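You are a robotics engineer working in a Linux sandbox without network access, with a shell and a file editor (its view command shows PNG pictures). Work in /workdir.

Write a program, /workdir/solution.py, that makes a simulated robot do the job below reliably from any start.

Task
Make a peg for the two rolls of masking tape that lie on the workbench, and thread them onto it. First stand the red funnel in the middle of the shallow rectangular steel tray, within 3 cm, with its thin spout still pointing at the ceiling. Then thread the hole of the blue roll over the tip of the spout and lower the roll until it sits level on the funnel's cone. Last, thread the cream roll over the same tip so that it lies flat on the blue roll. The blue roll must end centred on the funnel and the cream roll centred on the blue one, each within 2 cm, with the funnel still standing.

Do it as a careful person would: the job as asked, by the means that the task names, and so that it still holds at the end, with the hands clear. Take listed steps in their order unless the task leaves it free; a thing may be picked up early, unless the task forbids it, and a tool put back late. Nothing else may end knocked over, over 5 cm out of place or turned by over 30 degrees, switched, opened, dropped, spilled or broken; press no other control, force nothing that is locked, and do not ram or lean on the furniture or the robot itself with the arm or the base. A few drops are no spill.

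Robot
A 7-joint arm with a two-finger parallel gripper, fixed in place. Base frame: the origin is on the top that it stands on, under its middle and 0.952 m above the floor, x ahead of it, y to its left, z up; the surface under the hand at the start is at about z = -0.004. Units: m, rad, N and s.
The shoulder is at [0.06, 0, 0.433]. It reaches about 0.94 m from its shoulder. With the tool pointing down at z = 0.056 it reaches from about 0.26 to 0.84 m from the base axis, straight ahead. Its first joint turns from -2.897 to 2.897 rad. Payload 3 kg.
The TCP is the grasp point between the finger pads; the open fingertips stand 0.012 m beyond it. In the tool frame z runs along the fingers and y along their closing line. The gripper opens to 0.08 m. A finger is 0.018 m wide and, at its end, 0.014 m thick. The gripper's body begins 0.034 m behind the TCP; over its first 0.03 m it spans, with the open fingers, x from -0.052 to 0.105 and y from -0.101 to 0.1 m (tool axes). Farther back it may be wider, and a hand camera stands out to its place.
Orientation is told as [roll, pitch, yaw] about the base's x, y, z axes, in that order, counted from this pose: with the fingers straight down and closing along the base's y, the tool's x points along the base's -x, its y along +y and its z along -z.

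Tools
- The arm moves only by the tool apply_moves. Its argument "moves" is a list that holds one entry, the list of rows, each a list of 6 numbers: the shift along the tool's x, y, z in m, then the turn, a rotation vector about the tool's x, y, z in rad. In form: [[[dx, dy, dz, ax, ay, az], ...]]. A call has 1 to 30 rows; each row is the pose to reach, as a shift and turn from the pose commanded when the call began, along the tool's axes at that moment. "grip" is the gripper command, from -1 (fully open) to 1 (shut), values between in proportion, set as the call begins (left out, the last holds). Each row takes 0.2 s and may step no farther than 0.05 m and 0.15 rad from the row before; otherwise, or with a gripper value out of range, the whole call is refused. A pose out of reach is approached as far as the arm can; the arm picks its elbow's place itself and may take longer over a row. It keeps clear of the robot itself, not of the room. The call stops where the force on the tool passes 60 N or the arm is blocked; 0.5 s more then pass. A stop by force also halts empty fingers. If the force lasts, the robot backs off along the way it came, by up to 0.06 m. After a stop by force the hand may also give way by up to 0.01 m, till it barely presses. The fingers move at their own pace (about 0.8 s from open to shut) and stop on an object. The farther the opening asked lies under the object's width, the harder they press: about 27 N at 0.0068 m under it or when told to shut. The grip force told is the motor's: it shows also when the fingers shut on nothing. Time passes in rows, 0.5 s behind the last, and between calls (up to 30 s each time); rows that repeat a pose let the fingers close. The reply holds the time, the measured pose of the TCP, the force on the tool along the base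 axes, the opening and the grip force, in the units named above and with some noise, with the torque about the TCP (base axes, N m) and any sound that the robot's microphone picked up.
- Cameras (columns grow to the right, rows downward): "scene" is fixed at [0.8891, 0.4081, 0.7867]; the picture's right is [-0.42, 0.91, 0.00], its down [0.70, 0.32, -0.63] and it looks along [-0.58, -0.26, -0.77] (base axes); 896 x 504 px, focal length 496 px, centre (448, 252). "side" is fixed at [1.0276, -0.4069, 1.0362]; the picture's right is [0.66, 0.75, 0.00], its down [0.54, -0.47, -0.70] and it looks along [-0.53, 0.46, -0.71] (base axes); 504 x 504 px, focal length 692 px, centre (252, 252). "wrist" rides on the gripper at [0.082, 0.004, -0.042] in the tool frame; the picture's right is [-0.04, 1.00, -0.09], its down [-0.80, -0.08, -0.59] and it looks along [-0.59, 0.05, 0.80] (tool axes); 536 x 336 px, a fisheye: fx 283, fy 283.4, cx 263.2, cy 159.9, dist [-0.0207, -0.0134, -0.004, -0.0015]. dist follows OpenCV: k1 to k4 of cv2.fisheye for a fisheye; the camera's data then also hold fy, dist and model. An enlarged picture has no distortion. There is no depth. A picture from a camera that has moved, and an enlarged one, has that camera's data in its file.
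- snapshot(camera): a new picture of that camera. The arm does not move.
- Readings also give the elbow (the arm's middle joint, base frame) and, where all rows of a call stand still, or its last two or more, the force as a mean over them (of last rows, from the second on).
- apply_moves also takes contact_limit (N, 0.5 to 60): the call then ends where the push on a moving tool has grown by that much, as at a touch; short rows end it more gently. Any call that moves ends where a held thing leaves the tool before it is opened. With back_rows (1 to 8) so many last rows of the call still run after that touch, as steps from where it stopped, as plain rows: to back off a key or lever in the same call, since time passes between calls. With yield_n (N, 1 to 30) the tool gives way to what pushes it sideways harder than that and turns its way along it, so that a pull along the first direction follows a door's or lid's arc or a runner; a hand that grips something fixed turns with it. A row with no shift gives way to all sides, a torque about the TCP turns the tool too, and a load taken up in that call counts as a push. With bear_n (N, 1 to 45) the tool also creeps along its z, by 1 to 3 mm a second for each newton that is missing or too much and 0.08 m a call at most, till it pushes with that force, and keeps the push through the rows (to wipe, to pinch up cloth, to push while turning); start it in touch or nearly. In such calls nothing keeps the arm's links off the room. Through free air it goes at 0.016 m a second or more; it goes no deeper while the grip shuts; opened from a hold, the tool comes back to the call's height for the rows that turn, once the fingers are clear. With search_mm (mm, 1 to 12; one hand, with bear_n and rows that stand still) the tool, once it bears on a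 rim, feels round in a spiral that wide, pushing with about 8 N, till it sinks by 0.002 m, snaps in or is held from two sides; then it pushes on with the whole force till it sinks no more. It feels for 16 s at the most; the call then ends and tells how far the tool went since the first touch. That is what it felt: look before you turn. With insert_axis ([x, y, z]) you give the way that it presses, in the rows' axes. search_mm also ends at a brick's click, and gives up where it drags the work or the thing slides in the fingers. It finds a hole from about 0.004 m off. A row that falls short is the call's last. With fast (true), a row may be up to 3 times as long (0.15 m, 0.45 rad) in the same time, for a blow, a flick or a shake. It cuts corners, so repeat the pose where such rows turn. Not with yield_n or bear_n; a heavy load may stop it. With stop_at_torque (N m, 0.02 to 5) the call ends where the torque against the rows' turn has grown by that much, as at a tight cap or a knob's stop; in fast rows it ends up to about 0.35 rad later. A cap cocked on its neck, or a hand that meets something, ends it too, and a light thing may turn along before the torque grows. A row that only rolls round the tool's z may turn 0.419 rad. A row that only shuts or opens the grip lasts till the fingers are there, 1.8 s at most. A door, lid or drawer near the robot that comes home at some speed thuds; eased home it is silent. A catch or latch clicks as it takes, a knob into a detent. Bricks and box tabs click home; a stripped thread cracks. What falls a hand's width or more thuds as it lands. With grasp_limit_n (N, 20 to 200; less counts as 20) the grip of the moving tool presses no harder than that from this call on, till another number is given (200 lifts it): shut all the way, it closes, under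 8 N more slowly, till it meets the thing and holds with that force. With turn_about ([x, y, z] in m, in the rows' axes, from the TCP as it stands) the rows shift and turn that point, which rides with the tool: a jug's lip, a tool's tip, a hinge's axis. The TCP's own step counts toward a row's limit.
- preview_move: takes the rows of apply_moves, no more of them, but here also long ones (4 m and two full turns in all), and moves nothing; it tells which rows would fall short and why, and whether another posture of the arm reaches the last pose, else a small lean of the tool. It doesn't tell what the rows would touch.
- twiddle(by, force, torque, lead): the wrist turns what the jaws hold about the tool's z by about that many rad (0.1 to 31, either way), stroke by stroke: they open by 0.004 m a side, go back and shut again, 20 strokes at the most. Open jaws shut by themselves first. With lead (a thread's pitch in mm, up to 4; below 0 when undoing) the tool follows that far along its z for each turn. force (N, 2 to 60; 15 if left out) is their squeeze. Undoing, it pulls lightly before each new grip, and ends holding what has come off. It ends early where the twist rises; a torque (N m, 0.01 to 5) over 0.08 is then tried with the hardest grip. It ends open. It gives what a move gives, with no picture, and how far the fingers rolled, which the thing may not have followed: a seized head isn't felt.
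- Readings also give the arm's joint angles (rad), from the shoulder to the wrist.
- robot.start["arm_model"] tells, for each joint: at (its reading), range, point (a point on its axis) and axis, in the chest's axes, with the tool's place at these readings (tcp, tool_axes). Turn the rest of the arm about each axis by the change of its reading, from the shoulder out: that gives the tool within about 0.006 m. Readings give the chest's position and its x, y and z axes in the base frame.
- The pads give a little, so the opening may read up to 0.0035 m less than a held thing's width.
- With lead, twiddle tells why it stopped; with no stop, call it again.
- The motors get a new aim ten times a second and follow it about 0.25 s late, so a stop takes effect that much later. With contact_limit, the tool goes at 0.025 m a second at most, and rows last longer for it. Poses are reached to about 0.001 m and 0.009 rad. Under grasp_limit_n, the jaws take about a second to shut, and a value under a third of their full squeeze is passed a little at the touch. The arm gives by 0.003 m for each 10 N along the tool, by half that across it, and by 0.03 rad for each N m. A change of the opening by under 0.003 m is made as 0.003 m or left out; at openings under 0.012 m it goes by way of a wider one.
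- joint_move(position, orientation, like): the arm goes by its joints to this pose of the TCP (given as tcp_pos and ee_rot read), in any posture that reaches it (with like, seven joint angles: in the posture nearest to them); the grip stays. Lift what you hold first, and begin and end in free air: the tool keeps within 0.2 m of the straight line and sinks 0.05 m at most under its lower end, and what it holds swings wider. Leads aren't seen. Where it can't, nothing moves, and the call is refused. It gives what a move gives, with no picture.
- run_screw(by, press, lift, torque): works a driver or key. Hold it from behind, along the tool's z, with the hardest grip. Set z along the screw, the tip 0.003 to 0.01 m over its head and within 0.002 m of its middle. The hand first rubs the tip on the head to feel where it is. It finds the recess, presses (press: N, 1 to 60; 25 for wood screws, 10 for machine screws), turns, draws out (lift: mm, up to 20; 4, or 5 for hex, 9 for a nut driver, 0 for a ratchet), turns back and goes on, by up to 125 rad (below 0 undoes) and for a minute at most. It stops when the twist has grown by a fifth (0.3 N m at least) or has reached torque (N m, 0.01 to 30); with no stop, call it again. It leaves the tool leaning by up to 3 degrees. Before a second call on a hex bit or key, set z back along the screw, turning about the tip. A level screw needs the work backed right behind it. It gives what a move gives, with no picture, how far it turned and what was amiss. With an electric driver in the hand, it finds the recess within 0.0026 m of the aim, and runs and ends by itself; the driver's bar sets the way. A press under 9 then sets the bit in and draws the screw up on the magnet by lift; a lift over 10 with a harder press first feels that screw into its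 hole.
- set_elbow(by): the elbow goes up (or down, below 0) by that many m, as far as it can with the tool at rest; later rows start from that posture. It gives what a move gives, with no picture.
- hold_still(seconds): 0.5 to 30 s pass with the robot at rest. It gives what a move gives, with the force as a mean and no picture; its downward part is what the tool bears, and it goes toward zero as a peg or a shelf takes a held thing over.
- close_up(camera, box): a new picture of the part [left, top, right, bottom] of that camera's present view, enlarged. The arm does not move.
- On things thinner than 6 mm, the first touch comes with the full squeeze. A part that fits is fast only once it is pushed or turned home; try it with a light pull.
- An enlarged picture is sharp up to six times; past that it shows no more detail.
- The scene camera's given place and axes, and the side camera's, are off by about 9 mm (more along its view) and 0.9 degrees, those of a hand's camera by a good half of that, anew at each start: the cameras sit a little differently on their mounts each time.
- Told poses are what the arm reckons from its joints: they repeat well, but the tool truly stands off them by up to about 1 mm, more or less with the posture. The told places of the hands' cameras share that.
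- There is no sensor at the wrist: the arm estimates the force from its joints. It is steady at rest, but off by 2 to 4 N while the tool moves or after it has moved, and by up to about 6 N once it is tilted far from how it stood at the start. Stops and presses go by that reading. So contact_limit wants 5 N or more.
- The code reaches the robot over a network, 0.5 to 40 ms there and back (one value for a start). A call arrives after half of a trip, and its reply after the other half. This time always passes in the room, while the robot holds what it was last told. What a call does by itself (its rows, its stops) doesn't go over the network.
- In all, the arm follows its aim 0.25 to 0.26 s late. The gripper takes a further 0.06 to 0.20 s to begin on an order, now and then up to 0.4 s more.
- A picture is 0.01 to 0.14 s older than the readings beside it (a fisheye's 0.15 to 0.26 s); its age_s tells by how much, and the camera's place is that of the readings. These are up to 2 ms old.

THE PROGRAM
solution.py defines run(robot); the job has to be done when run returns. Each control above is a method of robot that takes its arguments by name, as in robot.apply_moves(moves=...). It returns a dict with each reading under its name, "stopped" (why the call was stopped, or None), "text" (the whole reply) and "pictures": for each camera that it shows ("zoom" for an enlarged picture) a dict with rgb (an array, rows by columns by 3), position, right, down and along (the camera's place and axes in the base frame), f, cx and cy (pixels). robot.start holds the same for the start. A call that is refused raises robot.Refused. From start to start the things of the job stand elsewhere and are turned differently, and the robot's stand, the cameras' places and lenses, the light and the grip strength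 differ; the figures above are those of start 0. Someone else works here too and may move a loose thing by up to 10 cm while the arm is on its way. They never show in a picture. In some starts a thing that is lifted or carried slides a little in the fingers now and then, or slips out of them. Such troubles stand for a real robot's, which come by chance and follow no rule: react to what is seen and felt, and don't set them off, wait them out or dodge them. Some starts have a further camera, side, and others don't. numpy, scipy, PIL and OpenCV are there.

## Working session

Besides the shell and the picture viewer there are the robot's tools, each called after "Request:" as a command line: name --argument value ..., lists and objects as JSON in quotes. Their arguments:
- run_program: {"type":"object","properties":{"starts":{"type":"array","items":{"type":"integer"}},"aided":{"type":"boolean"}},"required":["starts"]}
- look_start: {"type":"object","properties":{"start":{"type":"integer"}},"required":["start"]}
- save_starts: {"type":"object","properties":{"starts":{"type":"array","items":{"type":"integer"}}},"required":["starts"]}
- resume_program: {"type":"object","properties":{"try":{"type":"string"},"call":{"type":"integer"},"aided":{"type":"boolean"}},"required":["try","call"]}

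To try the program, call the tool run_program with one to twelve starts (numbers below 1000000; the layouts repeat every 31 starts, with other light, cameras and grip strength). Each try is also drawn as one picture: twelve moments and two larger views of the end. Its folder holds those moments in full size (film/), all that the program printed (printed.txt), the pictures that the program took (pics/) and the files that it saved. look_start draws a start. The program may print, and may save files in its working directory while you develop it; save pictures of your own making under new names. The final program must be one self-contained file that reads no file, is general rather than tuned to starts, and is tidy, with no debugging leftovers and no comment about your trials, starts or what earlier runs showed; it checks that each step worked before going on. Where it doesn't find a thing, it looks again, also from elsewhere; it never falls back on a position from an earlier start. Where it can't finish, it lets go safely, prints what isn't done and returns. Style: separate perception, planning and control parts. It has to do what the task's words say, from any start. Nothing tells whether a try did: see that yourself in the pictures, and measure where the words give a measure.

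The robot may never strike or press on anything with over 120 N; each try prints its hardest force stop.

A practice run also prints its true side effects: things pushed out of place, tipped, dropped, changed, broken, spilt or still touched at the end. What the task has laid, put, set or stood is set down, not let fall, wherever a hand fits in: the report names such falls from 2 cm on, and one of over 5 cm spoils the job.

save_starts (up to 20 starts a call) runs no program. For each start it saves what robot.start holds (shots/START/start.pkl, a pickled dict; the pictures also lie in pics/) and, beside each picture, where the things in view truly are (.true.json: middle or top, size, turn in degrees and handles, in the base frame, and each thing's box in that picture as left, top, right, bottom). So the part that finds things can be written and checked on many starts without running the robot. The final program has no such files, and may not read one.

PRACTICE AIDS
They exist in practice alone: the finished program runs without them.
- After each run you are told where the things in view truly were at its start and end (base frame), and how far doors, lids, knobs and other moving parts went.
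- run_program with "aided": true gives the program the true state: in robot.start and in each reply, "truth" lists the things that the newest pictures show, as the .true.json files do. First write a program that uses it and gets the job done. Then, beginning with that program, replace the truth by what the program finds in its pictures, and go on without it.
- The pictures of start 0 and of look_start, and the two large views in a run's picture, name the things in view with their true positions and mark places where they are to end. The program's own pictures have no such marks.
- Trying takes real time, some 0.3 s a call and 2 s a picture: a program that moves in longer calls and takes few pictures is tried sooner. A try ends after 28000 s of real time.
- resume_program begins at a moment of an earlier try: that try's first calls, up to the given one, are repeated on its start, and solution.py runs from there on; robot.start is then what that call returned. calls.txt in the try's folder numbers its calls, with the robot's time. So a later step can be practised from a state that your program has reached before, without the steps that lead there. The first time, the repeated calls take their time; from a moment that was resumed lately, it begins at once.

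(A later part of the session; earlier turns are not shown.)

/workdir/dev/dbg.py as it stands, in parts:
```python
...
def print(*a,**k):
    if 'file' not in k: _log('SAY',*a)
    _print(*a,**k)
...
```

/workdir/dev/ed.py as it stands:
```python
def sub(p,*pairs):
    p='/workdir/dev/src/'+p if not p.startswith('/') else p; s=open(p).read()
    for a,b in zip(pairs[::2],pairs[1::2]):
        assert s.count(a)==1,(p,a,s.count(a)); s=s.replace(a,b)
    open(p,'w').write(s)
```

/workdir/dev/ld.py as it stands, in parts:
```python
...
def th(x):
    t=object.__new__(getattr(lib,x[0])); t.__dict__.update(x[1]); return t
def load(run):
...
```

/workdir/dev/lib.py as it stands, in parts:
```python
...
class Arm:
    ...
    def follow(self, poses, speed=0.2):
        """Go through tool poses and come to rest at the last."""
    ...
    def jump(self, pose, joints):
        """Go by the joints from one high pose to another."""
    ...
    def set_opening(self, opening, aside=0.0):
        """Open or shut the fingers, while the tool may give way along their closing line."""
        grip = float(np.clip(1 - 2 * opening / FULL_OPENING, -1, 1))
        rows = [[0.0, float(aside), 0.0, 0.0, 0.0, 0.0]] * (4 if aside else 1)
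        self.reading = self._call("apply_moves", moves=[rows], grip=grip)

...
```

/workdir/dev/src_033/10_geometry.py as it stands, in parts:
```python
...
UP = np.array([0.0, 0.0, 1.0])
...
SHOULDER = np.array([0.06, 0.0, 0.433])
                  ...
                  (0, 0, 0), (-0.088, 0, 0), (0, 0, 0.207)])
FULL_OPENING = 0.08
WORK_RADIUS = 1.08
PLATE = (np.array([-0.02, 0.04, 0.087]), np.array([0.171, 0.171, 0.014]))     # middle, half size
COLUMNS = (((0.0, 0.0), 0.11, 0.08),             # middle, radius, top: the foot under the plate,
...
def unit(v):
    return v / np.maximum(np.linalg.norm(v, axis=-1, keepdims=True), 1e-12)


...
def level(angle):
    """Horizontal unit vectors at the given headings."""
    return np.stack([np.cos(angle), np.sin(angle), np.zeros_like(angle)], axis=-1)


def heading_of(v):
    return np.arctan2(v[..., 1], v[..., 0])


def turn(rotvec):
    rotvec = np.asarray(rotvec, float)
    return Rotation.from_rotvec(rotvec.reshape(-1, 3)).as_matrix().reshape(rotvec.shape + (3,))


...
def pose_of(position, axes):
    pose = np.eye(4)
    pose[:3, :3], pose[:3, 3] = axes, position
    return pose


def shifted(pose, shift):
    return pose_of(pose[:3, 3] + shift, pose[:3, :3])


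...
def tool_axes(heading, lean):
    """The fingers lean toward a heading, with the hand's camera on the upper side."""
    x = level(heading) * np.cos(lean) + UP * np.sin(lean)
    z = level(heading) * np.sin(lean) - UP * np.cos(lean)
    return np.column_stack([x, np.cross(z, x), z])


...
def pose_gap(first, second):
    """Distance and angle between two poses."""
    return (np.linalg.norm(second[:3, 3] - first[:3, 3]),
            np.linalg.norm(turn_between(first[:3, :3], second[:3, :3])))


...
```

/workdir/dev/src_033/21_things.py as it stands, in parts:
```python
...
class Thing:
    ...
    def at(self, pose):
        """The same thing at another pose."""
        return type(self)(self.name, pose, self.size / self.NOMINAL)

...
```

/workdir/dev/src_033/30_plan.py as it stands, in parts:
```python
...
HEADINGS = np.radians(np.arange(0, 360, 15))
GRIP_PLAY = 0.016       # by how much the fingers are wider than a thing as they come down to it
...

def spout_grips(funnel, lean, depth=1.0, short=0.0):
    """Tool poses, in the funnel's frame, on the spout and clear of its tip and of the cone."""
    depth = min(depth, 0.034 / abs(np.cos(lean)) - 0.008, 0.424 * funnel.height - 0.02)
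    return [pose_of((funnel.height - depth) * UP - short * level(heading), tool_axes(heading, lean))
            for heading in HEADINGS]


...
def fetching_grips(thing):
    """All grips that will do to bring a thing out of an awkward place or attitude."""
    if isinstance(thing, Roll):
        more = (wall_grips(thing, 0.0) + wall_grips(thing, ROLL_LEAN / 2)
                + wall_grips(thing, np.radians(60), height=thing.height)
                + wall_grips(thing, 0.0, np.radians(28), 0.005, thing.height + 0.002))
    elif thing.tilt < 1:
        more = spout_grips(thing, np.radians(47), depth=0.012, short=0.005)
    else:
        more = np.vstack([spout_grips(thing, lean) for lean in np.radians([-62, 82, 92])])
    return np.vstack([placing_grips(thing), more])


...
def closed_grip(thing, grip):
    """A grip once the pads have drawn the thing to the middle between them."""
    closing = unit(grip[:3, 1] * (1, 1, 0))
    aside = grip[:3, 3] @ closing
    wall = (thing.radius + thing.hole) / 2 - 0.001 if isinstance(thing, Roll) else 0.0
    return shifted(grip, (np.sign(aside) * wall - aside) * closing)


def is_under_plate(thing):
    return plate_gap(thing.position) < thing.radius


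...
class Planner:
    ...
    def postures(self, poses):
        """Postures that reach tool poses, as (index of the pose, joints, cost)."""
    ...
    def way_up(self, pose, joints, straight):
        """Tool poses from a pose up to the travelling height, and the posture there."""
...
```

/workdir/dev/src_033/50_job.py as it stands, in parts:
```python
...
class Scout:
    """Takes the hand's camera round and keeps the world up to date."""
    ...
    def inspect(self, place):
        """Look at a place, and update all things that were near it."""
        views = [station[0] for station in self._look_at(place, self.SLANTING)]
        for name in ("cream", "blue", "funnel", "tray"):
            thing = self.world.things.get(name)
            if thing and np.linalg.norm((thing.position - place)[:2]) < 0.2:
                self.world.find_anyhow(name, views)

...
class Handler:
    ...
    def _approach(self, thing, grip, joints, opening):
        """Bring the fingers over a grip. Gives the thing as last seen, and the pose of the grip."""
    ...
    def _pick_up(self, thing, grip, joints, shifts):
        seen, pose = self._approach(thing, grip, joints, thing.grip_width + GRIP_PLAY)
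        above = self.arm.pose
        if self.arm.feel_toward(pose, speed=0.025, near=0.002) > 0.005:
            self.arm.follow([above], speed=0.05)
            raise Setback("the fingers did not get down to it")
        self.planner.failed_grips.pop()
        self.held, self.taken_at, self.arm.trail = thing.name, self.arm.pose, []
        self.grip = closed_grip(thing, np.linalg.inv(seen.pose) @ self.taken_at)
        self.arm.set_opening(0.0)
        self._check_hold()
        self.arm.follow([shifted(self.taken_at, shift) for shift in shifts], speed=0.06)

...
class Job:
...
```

```bash
cd /workdir && cat > /tmp/r.py <<'E'
import sys; sys.path.insert(0,'dev')
from ld import *
d,V,w,P=load('024_start68'); t0=th(d['plans'][0]['funnel']); print(t0.size,w.bench)
def grips(f,lean,depth,short,aside):
    return np.array([g@pose_of((0,s*aside,0),np.eye(3)) for g in spout_grips(f,np.radians(lean),depth,short) for s in(-1,1)])
for a in ((45,1,0,0),(47,.012,.005,0),(60,.012,.005,.029),(68,.012,.005,.029),(73,.012,.005,.029),(73,.009,.006,.03),(65,.009,.006,.03)):
    out=[]
    for hd in np.radians([50,54,58,62]):
        lo,hi=0.85,0.95
        for _ in range(8):
            r=(lo+hi)/2; t=t0.at(pose_of(np.r_[(SHOULDER+r*level(hd))[:2],w.bench],np.eye(3)))
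            G=grips(t,*a); i,q,c=P.postures(t.pose@G)
            if len(i): lo=r; qq=q[c.argmin()]
            else: hi=r
        out.append(lo)
    print(a,np.array(out),qq.round(2))
E
python3 /tmp/r.py
```

```text
[0.062 0.133] -0.007990960625118634
(45, 1, 0, 0) [0.879 0.879 0.871 0.85 ] [0.86 1.63 0.42 0.52 0.35 0.45 2.01]
(47, 0.012, 0.005, 0) [0.893 0.893 0.884 0.85 ] [0.84 1.59 0.44 0.54 0.37 0.45 1.98]
(60, 0.012, 0.005, 0.029) [0.904 0.904 0.895 0.85 ] [0.75 1.67 0.73 0.5  0.46 0.64 1.5 ]
(68, 0.012, 0.005, 0.029) [0.904 0.902 0.893 0.85 ] [0.69 1.7  0.86 0.54 0.55 0.64 1.32]
(73, 0.012, 0.005, 0.029) [0.902 0.902 0.891 0.85 ] [0.83 1.63 0.29 0.49 1.33 0.8  1.12]
(73, 0.009, 0.006, 0.03) [0.904 0.904 0.894 0.85 ] [0.76 1.66 0.58 0.49 1.   0.73 1.16]
(65, 0.009, 0.006, 0.03) [0.907 0.906 0.896 0.85 ] [0.71 1.68 0.81 0.52 0.51 0.63 1.39]
```

```bash
cd /workdir && cat > /tmp/e.py <<'E'
import sys; sys.path.insert(0,'dev')
from ed import sub
sub('10_geometry.py','FULL_OPENING = 0.08\n','FULL_OPENING = 0.08\nFULL_REACH = 0.935\n')
sub('30_plan.py','''def spout_grips(funnel, lean, depth=1.0, short=0.0):
    """Tool poses, in the funnel's frame, on the spout and clear of its tip and of the cone."""
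''','''def spout_grips(funnel, lean, depth=1.0, short=0.0, aside=0.0):
    """Tool poses, in the funnel's frame, on the spout and clear of its tip and of the cone.

    With the tool aside, one wide open finger gets beyond the arm's reach and draws the spout in.
    """
''','''    return [pose_of((funnel.height - depth) * UP - short * level(heading), tool_axes(heading, lean))
            for heading in HEADINGS]
''','''    return [pose_of(turn(heading * UP) @ (-short, aside, funnel.height - depth),
                    tool_axes(heading, lean)) for heading in HEADINGS]
''','''    elif thing.tilt < 1:
        more = spout_grips(thing, np.radians(47), depth=0.012, short=0.005)
    else:
        more = np.vstack([spout_grips(thing, lean) for lean in np.radians([-62, 82, 92])])
''','''    elif thing.tilt > 1:
        more = np.vstack([spout_grips(thing, lean) for lean in np.radians([-62, 82, 92])])
    elif np.linalg.norm(thing.position + thing.height * thing.axis - SHOULDER) < FULL_REACH:
        more = spout_grips(thing, np.radians(47), depth=0.012, short=0.005)
    else:
        more = np.vstack([spout_grips(thing, np.radians(62), depth=0.012, short=0.005, aside=aside)
                          for aside in (-0.03, 0.03)])
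''','''def is_under_plate(''','''def opening_for(thing, grip):
    drawn = pose_gap(grip, closed_grip(thing, grip))[0]
    return thing.grip_width + GRIP_PLAY if drawn < GRIP_PLAY / 2 else FULL_OPENING


def is_under_plate(''')
sub('50_job.py','self._approach(thing, grip, joints, thing.grip_width + GRIP_PLAY)','self._approach(thing, grip, joints, opening_for(thing, grip))')
E
python3 /tmp/e.py && dev/build.sh && cat > dev/force3.py <<'E'

# test only: push the funnel out to the end of the reach before the job
_survey=Scout.survey
def _far(s):
    _survey(s); w=s.world; f=w.things['funnel']; out=unit((f.position-SHOULDER)*(1,1,0)); r0=(f.position-SHOULDER)@out
    D=np.random.default_rng().uniform(0.946,0.955); r1=np.sqrt(D**2-(SHOULDER[2]-w.bench-f.height)**2)
    ax=tool_axes(heading_of(out),np.radians(42)); tip=f.position-out*(f.radius+0.015)+0.012*UP
    p=pose_of(tip-ax@(0,0,0.012),ax); _,q,c=s.planner.postures(p[None]); way,q=s.planner.way_up(p,q[c.argmin()],0.15)
    s.arm.jump(way[-1],q); s.arm.set_opening(0.02); s.arm.follow([way[0],p],0.1)
    try: s.arm.follow([shifted(p,out*(r1-r0+0.015))],0.02)
    except Setback as e: print(e)
    s.arm.follow([p],0.05); s.inspect(f.position); f=w.things['funnel']
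    print('pushed',r0,r1,np.hypot(*(f.position-SHOULDER)[:2]),np.linalg.norm(f.position+f.height*UP-SHOULDER))
Scout.survey=_far
_undone=Job.undone
Job.undone=lambda s:[n for n in _undone(s) if n=='funnel']
E
cat dev/force3.py >> solution.py; awk 'length>100' dev/lib.py
```

```text
(no output)
```

Request:
run_program --starts '[6,24,30]' --aided true

```text
start 6: the program ran to its end; ended at 237 s after 179 calls; force stops 0; side effects: none; picture: runs/033_start6/film.png
truly, at the start (base frame, m): funnel middle [0.563, 0.664, 0.058], turned 157.0 degrees; drip tray top [0.466, 0.452, -0.005], turned 29.0 degrees; masking tape middle [0.175, 0.33, 0.005], turned -7.0 degrees; masking tape middle [0.258, 0.131, 0.005], turned -127.0 degrees; yellow oil can middle [-0.066, 0.582, 0.024], turned 155.0 degrees; yellow spout middle [-0.018, 0.522, -0.003], turned 15.0 degrees; metal bottle cap middle [-0.115, 0.478, -0.001], turned 50.0 degrees; oil can trigger middle [-0.088, 0.649, 0.047], turned to -0.0 degrees (shut 0.0, open 12.0); black pump head middle [-0.075, 0.614, 0.019], turned 155.0 degrees; jointing paste tube middle [0.063, 0.609, 0.005], turned 32.0 degrees; cotton bud middle [-0.156, 0.596, -0.005], turned -18.0 degrees; pump outlet middle [-0.099, 0.68, 0.027], turned to -0.0 degrees (shut 0.0, open 4.0); oily rag middle [-0.011, 0.648, -0.006], its own corners [[0.012, 0.45, -0.008], [0.231, 0.689, -0.008], [-0.138, 0.827, -0.008], [-0.212, 0.536, -0.008]], 100% lying open; red screwdriver middle [0.005, 0.629, -0.002], turned -139.0 degrees; black can grip middle [-0.256, 0.362, -0.002], turned 74.0 degrees
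truly, at the end (base frame, m): funnel middle [0.46, 0.45, 0.063], turned -165.0 degrees; drip tray top [0.466, 0.452, -0.005], turned 29.0 degrees; masking tape middle [0.175, 0.33, 0.005], turned -7.0 degrees; masking tape middle [0.258, 0.131, 0.005], turned -127.0 degrees; lid middle [0.41, 0.773, 0.234], turned -59.0 degrees; deionised water bottle middle [0.41, 0.773, 0.116], turned -59.0 degrees; steel drip tray middle [0.466, 0.452, 0.001], turned 29.0 degrees
truly, parts that move: oil can trigger turns from 0 (shut) to 12 (open) degrees: -0 at the start, -0 to -0 on the way, -0 at the end; pump outlet turns from 0 (shut) to 4 (open) degrees: -0 at the start, -0 to -0 on the way, -0 at the end
pushed 0.8335995267247864 0.9020265851505606 0.8957530210283141 0.9465111091264635
Done: both rolls are on the funnel.

start 24: the program ran to its end; ended at 233 s after 179 calls; force stops 0; side effects: none; picture: runs/033_start24/film.png
truly, at the start (base frame, m): funnel middle [0.785, 0.482, 0.057], turned -46.0 degrees; drip tray top [0.739, 0.192, -0.005], turned -111.0 degrees; masking tape middle [0.266, 0.013, 0.004], turned -140.0 degrees; masking tape middle [0.425, 0.104, 0.004], turned 24.0 degrees; yellow oil can middle [0.248, 0.428, 0.023], turned 147.0 degrees; yellow spout middle [0.285, 0.362, -0.003], turned 6.0 degrees; oil can trigger middle [0.236, 0.495, 0.046], turned to -0.0 degrees (shut 0.0, open 12.0); black pump head middle [0.244, 0.46, 0.018], turned 147.0 degrees; jointing paste tube middle [0.377, 0.435, 0.005], turned 23.0 degrees; metal bottle cap middle [0.185, 0.334, -0.001], turned 42.0 degrees; pump outlet middle [0.23, 0.527, 0.026], turned to -0.0 degrees (shut 0.0, open 4.0); oily rag middle [0.31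, 0.483, -0.006], its own corners [[0.304, 0.288, -0.008], [0.551, 0.487, -0.008], [0.214, 0.675, -0.008], [0.1, 0.404, -0.008]], 100% lying open; red screwdriver middle [0.323, 0.463, -0.002], turned -151.0 degrees; cotton bud middle [0.163, 0.454, -0.005], turned -22.0 degrees; thinnest hex key middle [0.332, 0.581, -0.005], turned 126.0 degrees; black can grip middle [0.043, 0.297, -0.002], turned 2.0 degrees
truly, at the end (base frame, m): funnel middle [0.742, 0.196, 0.061], turned 53.0 degrees; drip tray top [0.739, 0.192, -0.005], turned -111.0 degrees; masking tape middle [0.266, 0.013, 0.004], turned -140.0 degrees; masking tape middle [0.425, 0.104, 0.004], turned 24.0 degrees
truly, parts that move: oil can trigger turns from 0 (shut) to 12 (open) degrees: -0 at the start, -0 to -0 on the way, -0 at the end; pump outlet turns from 0 (shut) to 4 (open) degrees: -0 at the start, -0 to -0 on the way, -0 at the end
pushed 0.8678874101955746 0.895193753085542 0.8909556123902548 0.9432419776545738
Done: both rolls are on the funnel.

start 30: the program ran to its end; ended at 222 s after 177 calls; force stops 0; side effects: none; picture: runs/033_start30/film.png
truly, at the start (base frame, m): funnel middle [0.707, 0.536, 0.059], turned -86.0 degrees; drip tray top [0.518, 0.343, -0.003], turned 67.0 degrees; masking tape middle [0.258, 0.337, 0.006], turned 42.0 degrees; masking tape middle [0.247, 0.154, 0.006], turned -36.0 degrees
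truly, at the end (base frame, m): funnel middle [0.517, 0.338, 0.063], turned -102.0 degrees; drip tray top [0.518, 0.343, -0.003], turned 67.0 degrees; masking tape middle [0.258, 0.337, 0.006], turned 42.0 degrees; masking tape middle [0.247, 0.154, 0.006], turned -36.0 degrees; lid middle [0.527, 0.684, 0.238], turned -125.0 degrees; deionised water bottle middle [0.527, 0.684, 0.119], turned -125.0 degrees; steel drip tray middle [0.518, 0.343, 0.002], turned 67.0 degrees; cross-head screwdriver middle [0.415, 0.779, 0.005], turned 100.0 degrees
truly, parts that move: vice jaw slides from 0 (shut) to 84 (open) mm: 0 at the start, 0 to 0 on the way, 0 at the end
pushed 0.8491247781378854 0.8978336328842706 0.8971465800518188 0.9488253614799447
Done: both rolls are on the funnel.
```

```bash
cd /workdir && cat dev/build.sh && ls dev/src
```

```text
#!/bin/bash
# build.sh [final]: lib.py = clean program; solution.py = lib + debug wrapper (or clean when 'final')
cd /workdir; cat dev/src/*.py > dev/lib.py
if [ "$1" = final ]; then cp dev/lib.py solution.py; else cat dev/lib.py dev/dbg.py > solution.py; fi
00_head.py
10_geometry.py
20_views.py
21_things.py
22_spot.py
23_fit.py
24_clutter.py
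25_world.py
30_plan.py
40_control.py
50_job.py
```

```bash
cd /workdir && dev/build.sh final && wc -l solution.py && awk 'length>100' solution.py | head && python3 -m pyflakes solution.py; cp solution.py dev/solution_034.py; rm -rf dev/src_034; cp -r dev/src dev/src_034; grep -n "open(\|imwrite\|pickle\|truth\|debug\|DEBUG" solution.py | head
```

```text
2017 solution.py
python3.13: No module named pyflakes
```

Request:
run_program --starts '[155,156,157,158,159,160,161,162,163,164]'

```text
start 155: the program ran to its end; ended at 247 s after 197 calls; force stops 0; side effects: none; picture: runs/034_start155/film.png
truly, at the start (base frame, m): funnel middle [0.686, 0.172, 0.063], turned -80.0 degrees; drip tray top [0.498, 0.073, 0.0], turned -59.0 degrees; masking tape middle [0.229, 0.119, 0.009], turned -140.0 degrees; masking tape middle [0.197, -0.059, 0.009], turned -84.0 degrees; steel drip tray middle [0.498, 0.073, 0.005], turned -59.0 degrees; green bottle cap middle [0.895, 0.053, 0.169], turned -140.0 degrees
truly, at the end (base frame, m): funnel middle [0.503, 0.071, 0.067], turned -73.0 degrees; drip tray top [0.498, 0.073, 0.0], turned -59.0 degrees; masking tape middle [0.499, 0.081, 0.048], turned -163.0 degrees; masking tape middle [0.501, 0.081, 0.075], turned -99.0 degrees; green bottle cap middle [0.895, 0.053, 0.169], turned -140.0 degrees; steel drip tray middle [0.498, 0.073, 0.005], turned -59.0 degrees
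Done: both rolls are on the funnel.

start 156: the program ran to its end; ended at 289 s after 226 calls; force stops 0; side effects: none; picture: runs/034_start156/film.png
truly, at the start (base frame, m): funnel middle [0.638, 0.519, 0.059], turned -168.0 degrees; drip tray top [0.557, 0.207, 0.0], turned -123.0 degrees; masking tape middle [0.465, 0.337, 0.009], turned -123.0 degrees; masking tape middle [0.314, -0.046, 0.009], turned -42.0 degrees; steel drip tray middle [0.557, 0.207, 0.005], turned -123.0 degrees; jointing paste tube middle [0.268, 0.477, 0.01], turned 32.0 degrees; yellow spout middle [0.192, 0.396, 0.002], turned 15.0 degrees; yellow oil can middle [0.147, 0.452, 0.027], turned 159.0 degrees
truly, at the end (base frame, m): funnel middle [0.548, 0.202, 0.063], turned -139.0 degrees; drip tray top [0.557, 0.207, 0.0], turned -123.0 degrees; masking tape middle [0.555, 0.208, 0.047], turned -124.0 degrees; masking tape middle [0.555, 0.207, 0.072], turned -43.0 degrees; steel drip tray middle [0.557, 0.207, 0.005], turned -123.0 degrees
truly, parts that move: bench scale tare button slides from 0 (shut) to 2 (open) mm: -0 at the start, -0 to -0 on the way, -0 at the end
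funnel: it is no longer where it was
Done: both rolls are on the funnel.

start 157: the program ran to its end; ended at 275 s after 220 calls; force stops 0; side effects: none; picture: runs/034_start157/film.png
truly, at the start (base frame, m): funnel middle [0.651, -0.469, 0.051], turned -162.0 degrees; drip tray top [0.417, -0.306, -0.006], turned -78.0 degrees; masking tape middle [0.258, -0.066, 0.003], turned 54.0 degrees; masking tape middle [0.174, -0.163, 0.003], turned -19.0 degrees; steel drip tray middle [0.417, -0.306, -0.001], turned -78.0 degrees
truly, at the end (base frame, m): funnel middle [0.413, -0.312, 0.055], turned -90.0 degrees; drip tray top [0.417, -0.307, -0.006], turned -78.0 degrees; masking tape middle [0.414, -0.302, 0.038], turned 59.0 degrees; masking tape middle [0.414, -0.305, 0.062], turned -7.0 degrees; green bottle cap middle [0.806, -0.331, 0.14], turned 177.0 degrees; jointing paste tube middle [0.546, -0.024, 0.003], turned -58.0 degrees; steel drip tray middle [0.417, -0.307, -0.001], turned -78.0 degrees; machine oil bottle middle [0.806, -0.331, 0.068], turned 177.0 degrees; red screwdriver middle [0.565, 0.028, -0.003], turned 140.0 degrees; cross-head screwdriver middle [0.771, -0.144, 0.001], turned 88.0 degrees; measuring beaker middle [0.724, -0.356, 0.015], turned -2.0 degrees; crumpled tissue middle [0.707, -0.042, -0.002], its own corners [[0.669, -0.045, -0.008], [0.699, -0.065, -0.008], [0.754, -0.053, -0.008], [0.689, -0.017, -0.008]], 91% lying open
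truly, parts that move: vice jaw slides from 0 (shut) to 77 (open) mm: 0 at the start, 0 to 0 on the way, 0 at the end; oil can trigger turns from 0 (shut) to 12 (open) degrees: -0 at the start, -0 to -0 on the way, -0 at the end
funnel: it is no longer where it was
Done: both rolls are on the funnel.

start 158: the program ran to its end; ended at 254 s after 197 calls; force stops 0; side effects: none; picture: runs/034_start158/film.png
truly, at the start (base frame, m): funnel middle [0.797, 0.418, 0.059], turned 63.0 degrees; drip tray top [0.694, 0.157, -0.004], turned 36.0 degrees; masking tape middle [0.23, -0.155, 0.005], turned -121.0 degrees; masking tape middle [0.339, 0.097, 0.005], turned -67.0 degrees; green bottle cap middle [0.518, -0.005, 0.169], turned -138.0 degrees; machine oil bottle middle [0.518, -0.005, 0.083], turned -138.0 degrees; steel drip tray middle [0.694, 0.157, 0.002], turned 36.0 degrees
truly, at the end (base frame, m): funnel middle [0.696, 0.157, 0.064], turned 41.0 degrees; drip tray top [0.698, 0.158, -0.004], turned 35.0 degrees; masking tape middle [0.688, 0.15, 0.046], turned -58.0 degrees; masking tape middle [0.687, 0.149, 0.073], turned -67.0 degrees; green bottle cap middle [0.518, -0.005, 0.169], turned -138.0 degrees; steel drip tray middle [0.698, 0.158, 0.002], turned 35.0 degrees
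truly, parts that move: oil can trigger turns from 0 (shut) to 12 (open) degrees: -0 at the start, -0 to -0 on the way, -0 at the end
Done: both rolls are on the funnel.

start 159: the program ran to its end; ended at 468 s after 403 calls; force stops 0; side effects: none; picture: runs/034_start159/film.png
truly, at the start (base frame, m): funnel middle [0.268, -0.029, 0.064], turned -132.0 degrees; drip tray top [0.537, 0.087, 0.001], turned -149.0 degrees; masking tape middle [0.787, -0.059, 0.01], turned 116.0 degrees; masking tape middle [0.948, 0.014, 0.01], turned -2.0 degrees; crumpled tissue middle [0.339, -0.42, 0.006], its own corners [[0.369, -0.389, -0.001], [0.329, -0.395, -0.001], [0.292, -0.445, -0.002], [0.372, -0.428, -0.001]], 91% lying open; jointing paste tube middle [0.485, -0.316, 0.011], turned 164.0 degrees; red screwdriver middle [0.509, -0.373, 0.003], turned -10.0 degrees; thickest hex key middle [0.34, -0.424, 0.001], turned -82.0 degrees; oil can trigger middle [0.557, -0.455, 0.053], turned to -0.0 degrees (shut 0.0, open 12.0); thinnest hex key middle [0.426, -0.46, 0.0], turned -107.0 degrees; oily rag middle [0.506, -0.397, -0.001], its own corners [[0.639, -0.247, -0.002], [0.314, -0.243, -0.002], [0.457, -0.612, -0.002], [0.724, -0.472, -0.002]], 100% lying open; black cover plate middle [0.268, -0.419, -0.003], turned -178.0 degrees; black pump head middle [0.574, -0.423, 0.024], turned -74.0 degrees; pump outlet middle [0.541, -0.485, 0.033], turned to -0.0 degrees (shut 0.0, open 4.0); yellow oil can middle [0.592, -0.395, 0.029], turned -74.0 degrees; pricker wire middle [0.309, -0.498, -0.003], turned -178.0 degrees
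truly, at the end (base frame, m): funnel middle [0.532, 0.084, 0.068], turned -141.0 degrees; drip tray top [0.537, 0.087, 0.001], turned -149.0 degrees; masking tape middle [0.541, 0.09, 0.049], turned 129.0 degrees; masking tape middle [0.992, -0.026, 0.01], turned -3.0 degrees; green bottle cap middle [0.805, 0.125, 0.161], turned 116.0 degrees; lid middle [0.946, -0.217, 0.212], turned 158.0 degrees; machine oil bottle middle [0.805, 0.125, 0.082], turned 116.0 degrees; steel drip tray middle [0.537, 0.087, 0.006], turned -149.0 degrees
truly, parts that move: oil can trigger turns from 0 (shut) to 12 (open) degrees: -0 at the start, -0 to -0 on the way, -0 at the end; pump outlet turns from 0 (shut) to 4 (open) degrees: -0 at the start, -0 to -0 on the way, -0 at the end
cream: it is no longer where it was
cream: there is no clear way to take it
cream: there is no clear way to take it
cream: there is no clear way to take it
Stopped: there is no clear way to take it
Not done: laying the cream roll on the blue one

start 160: the program ran to its end; ended at 236 s after 192 calls; force stops 0; side effects: none; picture: runs/034_start160/film.png
truly, at the start (base frame, m): funnel middle [0.824, -0.019, 0.062], turned 98.0 degrees; drip tray top [0.584, -0.063, 0.001], turned -73.0 degrees; masking tape middle [0.251, 0.092, 0.01], turned 131.0 degrees; masking tape middle [0.241, -0.104, 0.01], turned 164.0 degrees; yellow spout middle [0.423, 0.322, 0.003], turned -40.0 degrees; jointing paste tube middle [0.538, 0.306, 0.011], turned -23.0 degrees; yellow oil can middle [0.444, 0.395, 0.029], turned 102.0 degrees; metal bottle cap middle [0.334, 0.375, 0.006], turned -5.0 degrees; oil can trigger middle [0.485, 0.449, 0.051], turned to -0.0 degrees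 (shut 0.0, open 12.0); black pump head middle [0.464, 0.419, 0.024], turned 102.0 degrees; red screwdriver middle [0.521, 0.364, 0.004], turned 167.0 degrees; oily rag middle [0.527, 0.387, -0.001], its own corners [[0.382, 0.257, -0.002], [0.696, 0.217, -0.002], [0.599, 0.589, -0.002], [0.325, 0.484, -0.002]], 100% lying open
truly, at the end (base frame, m): funnel middle [0.589, -0.069, 0.067], turned 103.0 degrees; drip tray top [0.584, -0.064, 0.001], turned -73.0 degrees; masking tape middle [0.591, -0.079, 0.048], turned 133.0 degrees; masking tape middle [0.591, -0.078, 0.074], turned -179.0 degrees; steel drip tray middle [0.584, -0.064, 0.006], turned -73.0 degrees; cross-head screwdriver middle [0.794, 0.281, 0.01], turned 71.0 degrees; measuring beaker middle [0.879, 0.169, 0.023], turned -27.0 degrees
truly, parts that move: oil can trigger turns from 0 (shut) to 12 (open) degrees: -0 at the start, -0 to -0 on the way, -0 at the end; pump outlet turns from 0 (shut) to 4 (open) degrees: -0 at the start, -0 to -0 on the way, -0 at the end
Done: both rolls are on the funnel.

start 161: the program ran to its end; ended at 458 s after 352 calls; force stops 0; side effects: none; picture: runs/034_start161/film.png
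truly, at the start (base frame, m): funnel middle [0.563, 0.664, 0.058], turned 157.0 degrees; drip tray top [0.466, 0.452, -0.005], turned 29.0 degrees; masking tape middle [0.175, 0.33, 0.005], turned -7.0 degrees; masking tape middle [0.258, 0.131, 0.005], turned -127.0 degrees; jointing paste tube middle [0.063, 0.609, 0.005], turned 32.0 degrees; yellow spout middle [-0.018, 0.522, -0.003], turned 15.0 degrees; yellow oil can middle [-0.066, 0.582, 0.024], turned 155.0 degrees; red screwdriver middle [0.005, 0.629, -0.002], turned -139.0 degrees; oil can trigger middle [-0.088, 0.649, 0.047], turned to -0.0 degrees (shut 0.0, open 12.0); black pump head middle [-0.075, 0.614, 0.019], turned 155.0 degrees; lid middle [0.41, 0.773, 0.234], turned -59.0 degrees; metal bottle cap middle [-0.115, 0.478, -0.001], turned 50.0 degrees; small screw middle [-0.017, 0.653, -0.004], turned -46.0 degrees; oily rag middle [-0.011, 0.648, -0.006], its own corners [[0.012, 0.45, -0.008], [0.231, 0.689, -0.008], [-0.138, 0.827, -0.008], [-0.212, 0.536, -0.008]], 100% lying open
truly, at the end (base frame, m): funnel middle [0.467, 0.457, 0.063], turned -164.0 degrees; drip tray top [0.466, 0.452, -0.005], turned 29.0 degrees; masking tape middle [0.477, 0.46, 0.044], turned -14.0 degrees; masking tape middle [0.477, 0.457, 0.07], turned -135.0 degrees; steel drip tray middle [0.466, 0.452, 0.001], turned 29.0 degrees
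truly, parts that move: oil can trigger turns from 0 (shut) to 12 (open) degrees: -0 at the start, -0 to -0 on the way, -0 at the end; pump outlet turns from 0 (shut) to 4 (open) degrees: -0 at the start, -0 to -0 on the way, -0 at the end
funnel: it is no longer where it was
cream: stopped in row 5: the held thing left the tool; the commanded pose is now the measured one
cream: stopped in row 5: the held thing left the tool; the commanded pose is now the measured one
cream: stopped in row 7: the held thing left the tool; the commanded pose is now the measured one
cream: stopped in row 5: the held thing left the tool; the commanded pose is now the measured one
Done: both rolls are on the funnel.

start 162: the program ran to its end; ended at 271 s after 216 calls; force stops 0; side effects: none; picture: runs/034_start162/film.png
truly, at the start (base frame, m): funnel middle [0.072, -0.836, 0.049], turned -159.0 degrees; drip tray top [0.041, -0.511, -0.006], turned 34.0 degrees; masking tape middle [0.101, -0.21, 0.002], turned -28.0 degrees; masking tape middle [-0.059, -0.206, 0.002], turned -119.0 degrees
truly, at the end (base frame, m): funnel middle [0.031, -0.515, 0.053], turned -136.0 degrees; drip tray top [0.041, -0.511, -0.006], turned 33.0 degrees; masking tape middle [0.038, -0.509, 0.036], turned 14.0 degrees; masking tape middle [0.036, -0.508, 0.06], turned -121.0 degrees; cross-head screwdriver middle [0.318, -0.67, 0.001], turned 27.0 degrees; jointing paste tube middle [0.324, -0.426, 0.003], turned -108.0 degrees; steel drip tray middle [0.041, -0.511, -0.001], turned 33.0 degrees; crumpled tissue middle [0.409, -0.556, -0.002], its own corners [[0.383, -0.53, -0.008], [0.387, -0.564, -0.007], [0.43, -0.598, -0.008], [0.417, -0.528, -0.007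]], 91% lying open; red screwdriver middle [0.374, -0.407, -0.003], turned 79.0 degrees
truly, parts that move: vice jaw slides from 0 (shut) to 75 (open) mm: 0 at the start, 0 to 0 on the way, 0 at the end; vice screw bar turns from 0 (shut) to 200 (open) degrees: 0 at the start, 0 to 0 on the way, 0 at the end; oil can trigger turns from 0 (shut) to 12 (open) degrees: -0 at the start, -0 to -0 on the way, -0 at the end
Done: both rolls are on the funnel.

start 163: the program ran to its end; ended at 235 s after 193 calls; force stops 0; side effects: none; picture: runs/034_start163/film.png
truly, at the start (base frame, m): funnel middle [0.61, 0.414, 0.053], turned -138.0 degrees; drip tray top [0.483, 0.179, -0.003], turned -14.0 degrees; masking tape middle [0.302, 0.066, 0.005], turned 167.0 degrees; masking tape middle [0.416, -0.033, 0.005], turned -103.0 degrees; lid middle [0.25, -0.144, 0.201], turned -112.0 degrees; motor oil bottle middle [0.25, -0.144, 0.101], turned -112.0 degrees
truly, at the end (base frame, m): funnel middle [0.49, 0.169, 0.057], turned 178.0 degrees; drip tray top [0.485, 0.18, -0.003], turned -14.0 degrees; masking tape middle [0.5, 0.169, 0.04], turned 178.0 degrees; masking tape middle [0.502, 0.172, 0.064], turned -84.0 degrees; lid middle [0.25, -0.144, 0.201], turned -112.0 degrees; steel drip tray middle [0.485, 0.18, 0.002], turned -14.0 degrees
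truly, parts that move: oil can trigger turns from 0 (shut) to 12 (open) degrees: -0 at the start, -0 to -0 on the way, -0 at the end
Done: both rolls are on the funnel.

start 164: the program ran to its end; ended at 270 s after 219 calls; force stops 0; side effects: none; picture: runs/034_start164/film.png
truly, at the start (base frame, m): funnel middle [0.57, -0.671, 0.064], turned -88.0 degrees; drip tray top [0.286, -0.555, 0.002], turned -173.0 degrees; masking tape middle [0.193, -0.324, 0.011], turned 169.0 degrees; masking tape middle [0.018, -0.435, 0.011], turned 138.0 degrees; jointing paste tube middle [0.497, -0.244, 0.012], turned -57.0 degrees; yellow spout middle [0.409, -0.166, 0.004], turned -74.0 degrees; yellow oil can middle [0.467, -0.117, 0.03], turned 68.0 degrees; red screwdriver middle [0.515, -0.186, 0.005], turned 130.0 degrees; oil can trigger middle [0.532, -0.094, 0.053], turned to -0.0 degrees (shut 0.0, open 12.0); black pump head middle [0.499, -0.108, 0.025], turned 68.0 degrees; oily rag middle [0.533, -0.17, 0.0], its own corners [[0.338, -0.197, -0.001], [0.578, -0.408, -0.001], [0.708, -0.041, -0.001], [0.418, 0.025, -0.001]], 100% lying open; metal bottle cap middle [0.364, -0.072, 0.006], turned -39.0 degrees; steel drip tray middle [0.286, -0.555, 0.007], turned -173.0 degrees; pump outlet middle [0.563, -0.082, 0.033], turned to -0.0 degrees (shut 0.0, open 4.0)
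truly, at the end (base frame, m): funnel middle [0.281, -0.565, 0.068], turned -162.0 degrees; drip tray top [0.286, -0.555, 0.002], turned -173.0 degrees; masking tape middle [0.291, -0.562, 0.049], turned 168.0 degrees; masking tape middle [0.289, -0.558, 0.076], turned 154.0 degrees; steel drip tray middle [0.286, -0.555, 0.007], turned -173.0 degrees; measuring beaker middle [0.679, -0.582, 0.024], turned -100.0 degrees
truly, parts that move: oil can trigger turns from 0 (shut) to 12 (open) degrees: -0 at the start, -0 to -0 on the way, -0 at the end; pump outlet turns from 0 (shut) to 4 (open) degrees: -0 at the start, -0 to -0 on the way, -0 at the end
funnel: it is no longer where it was
Done: both rolls are on the funnel.
```

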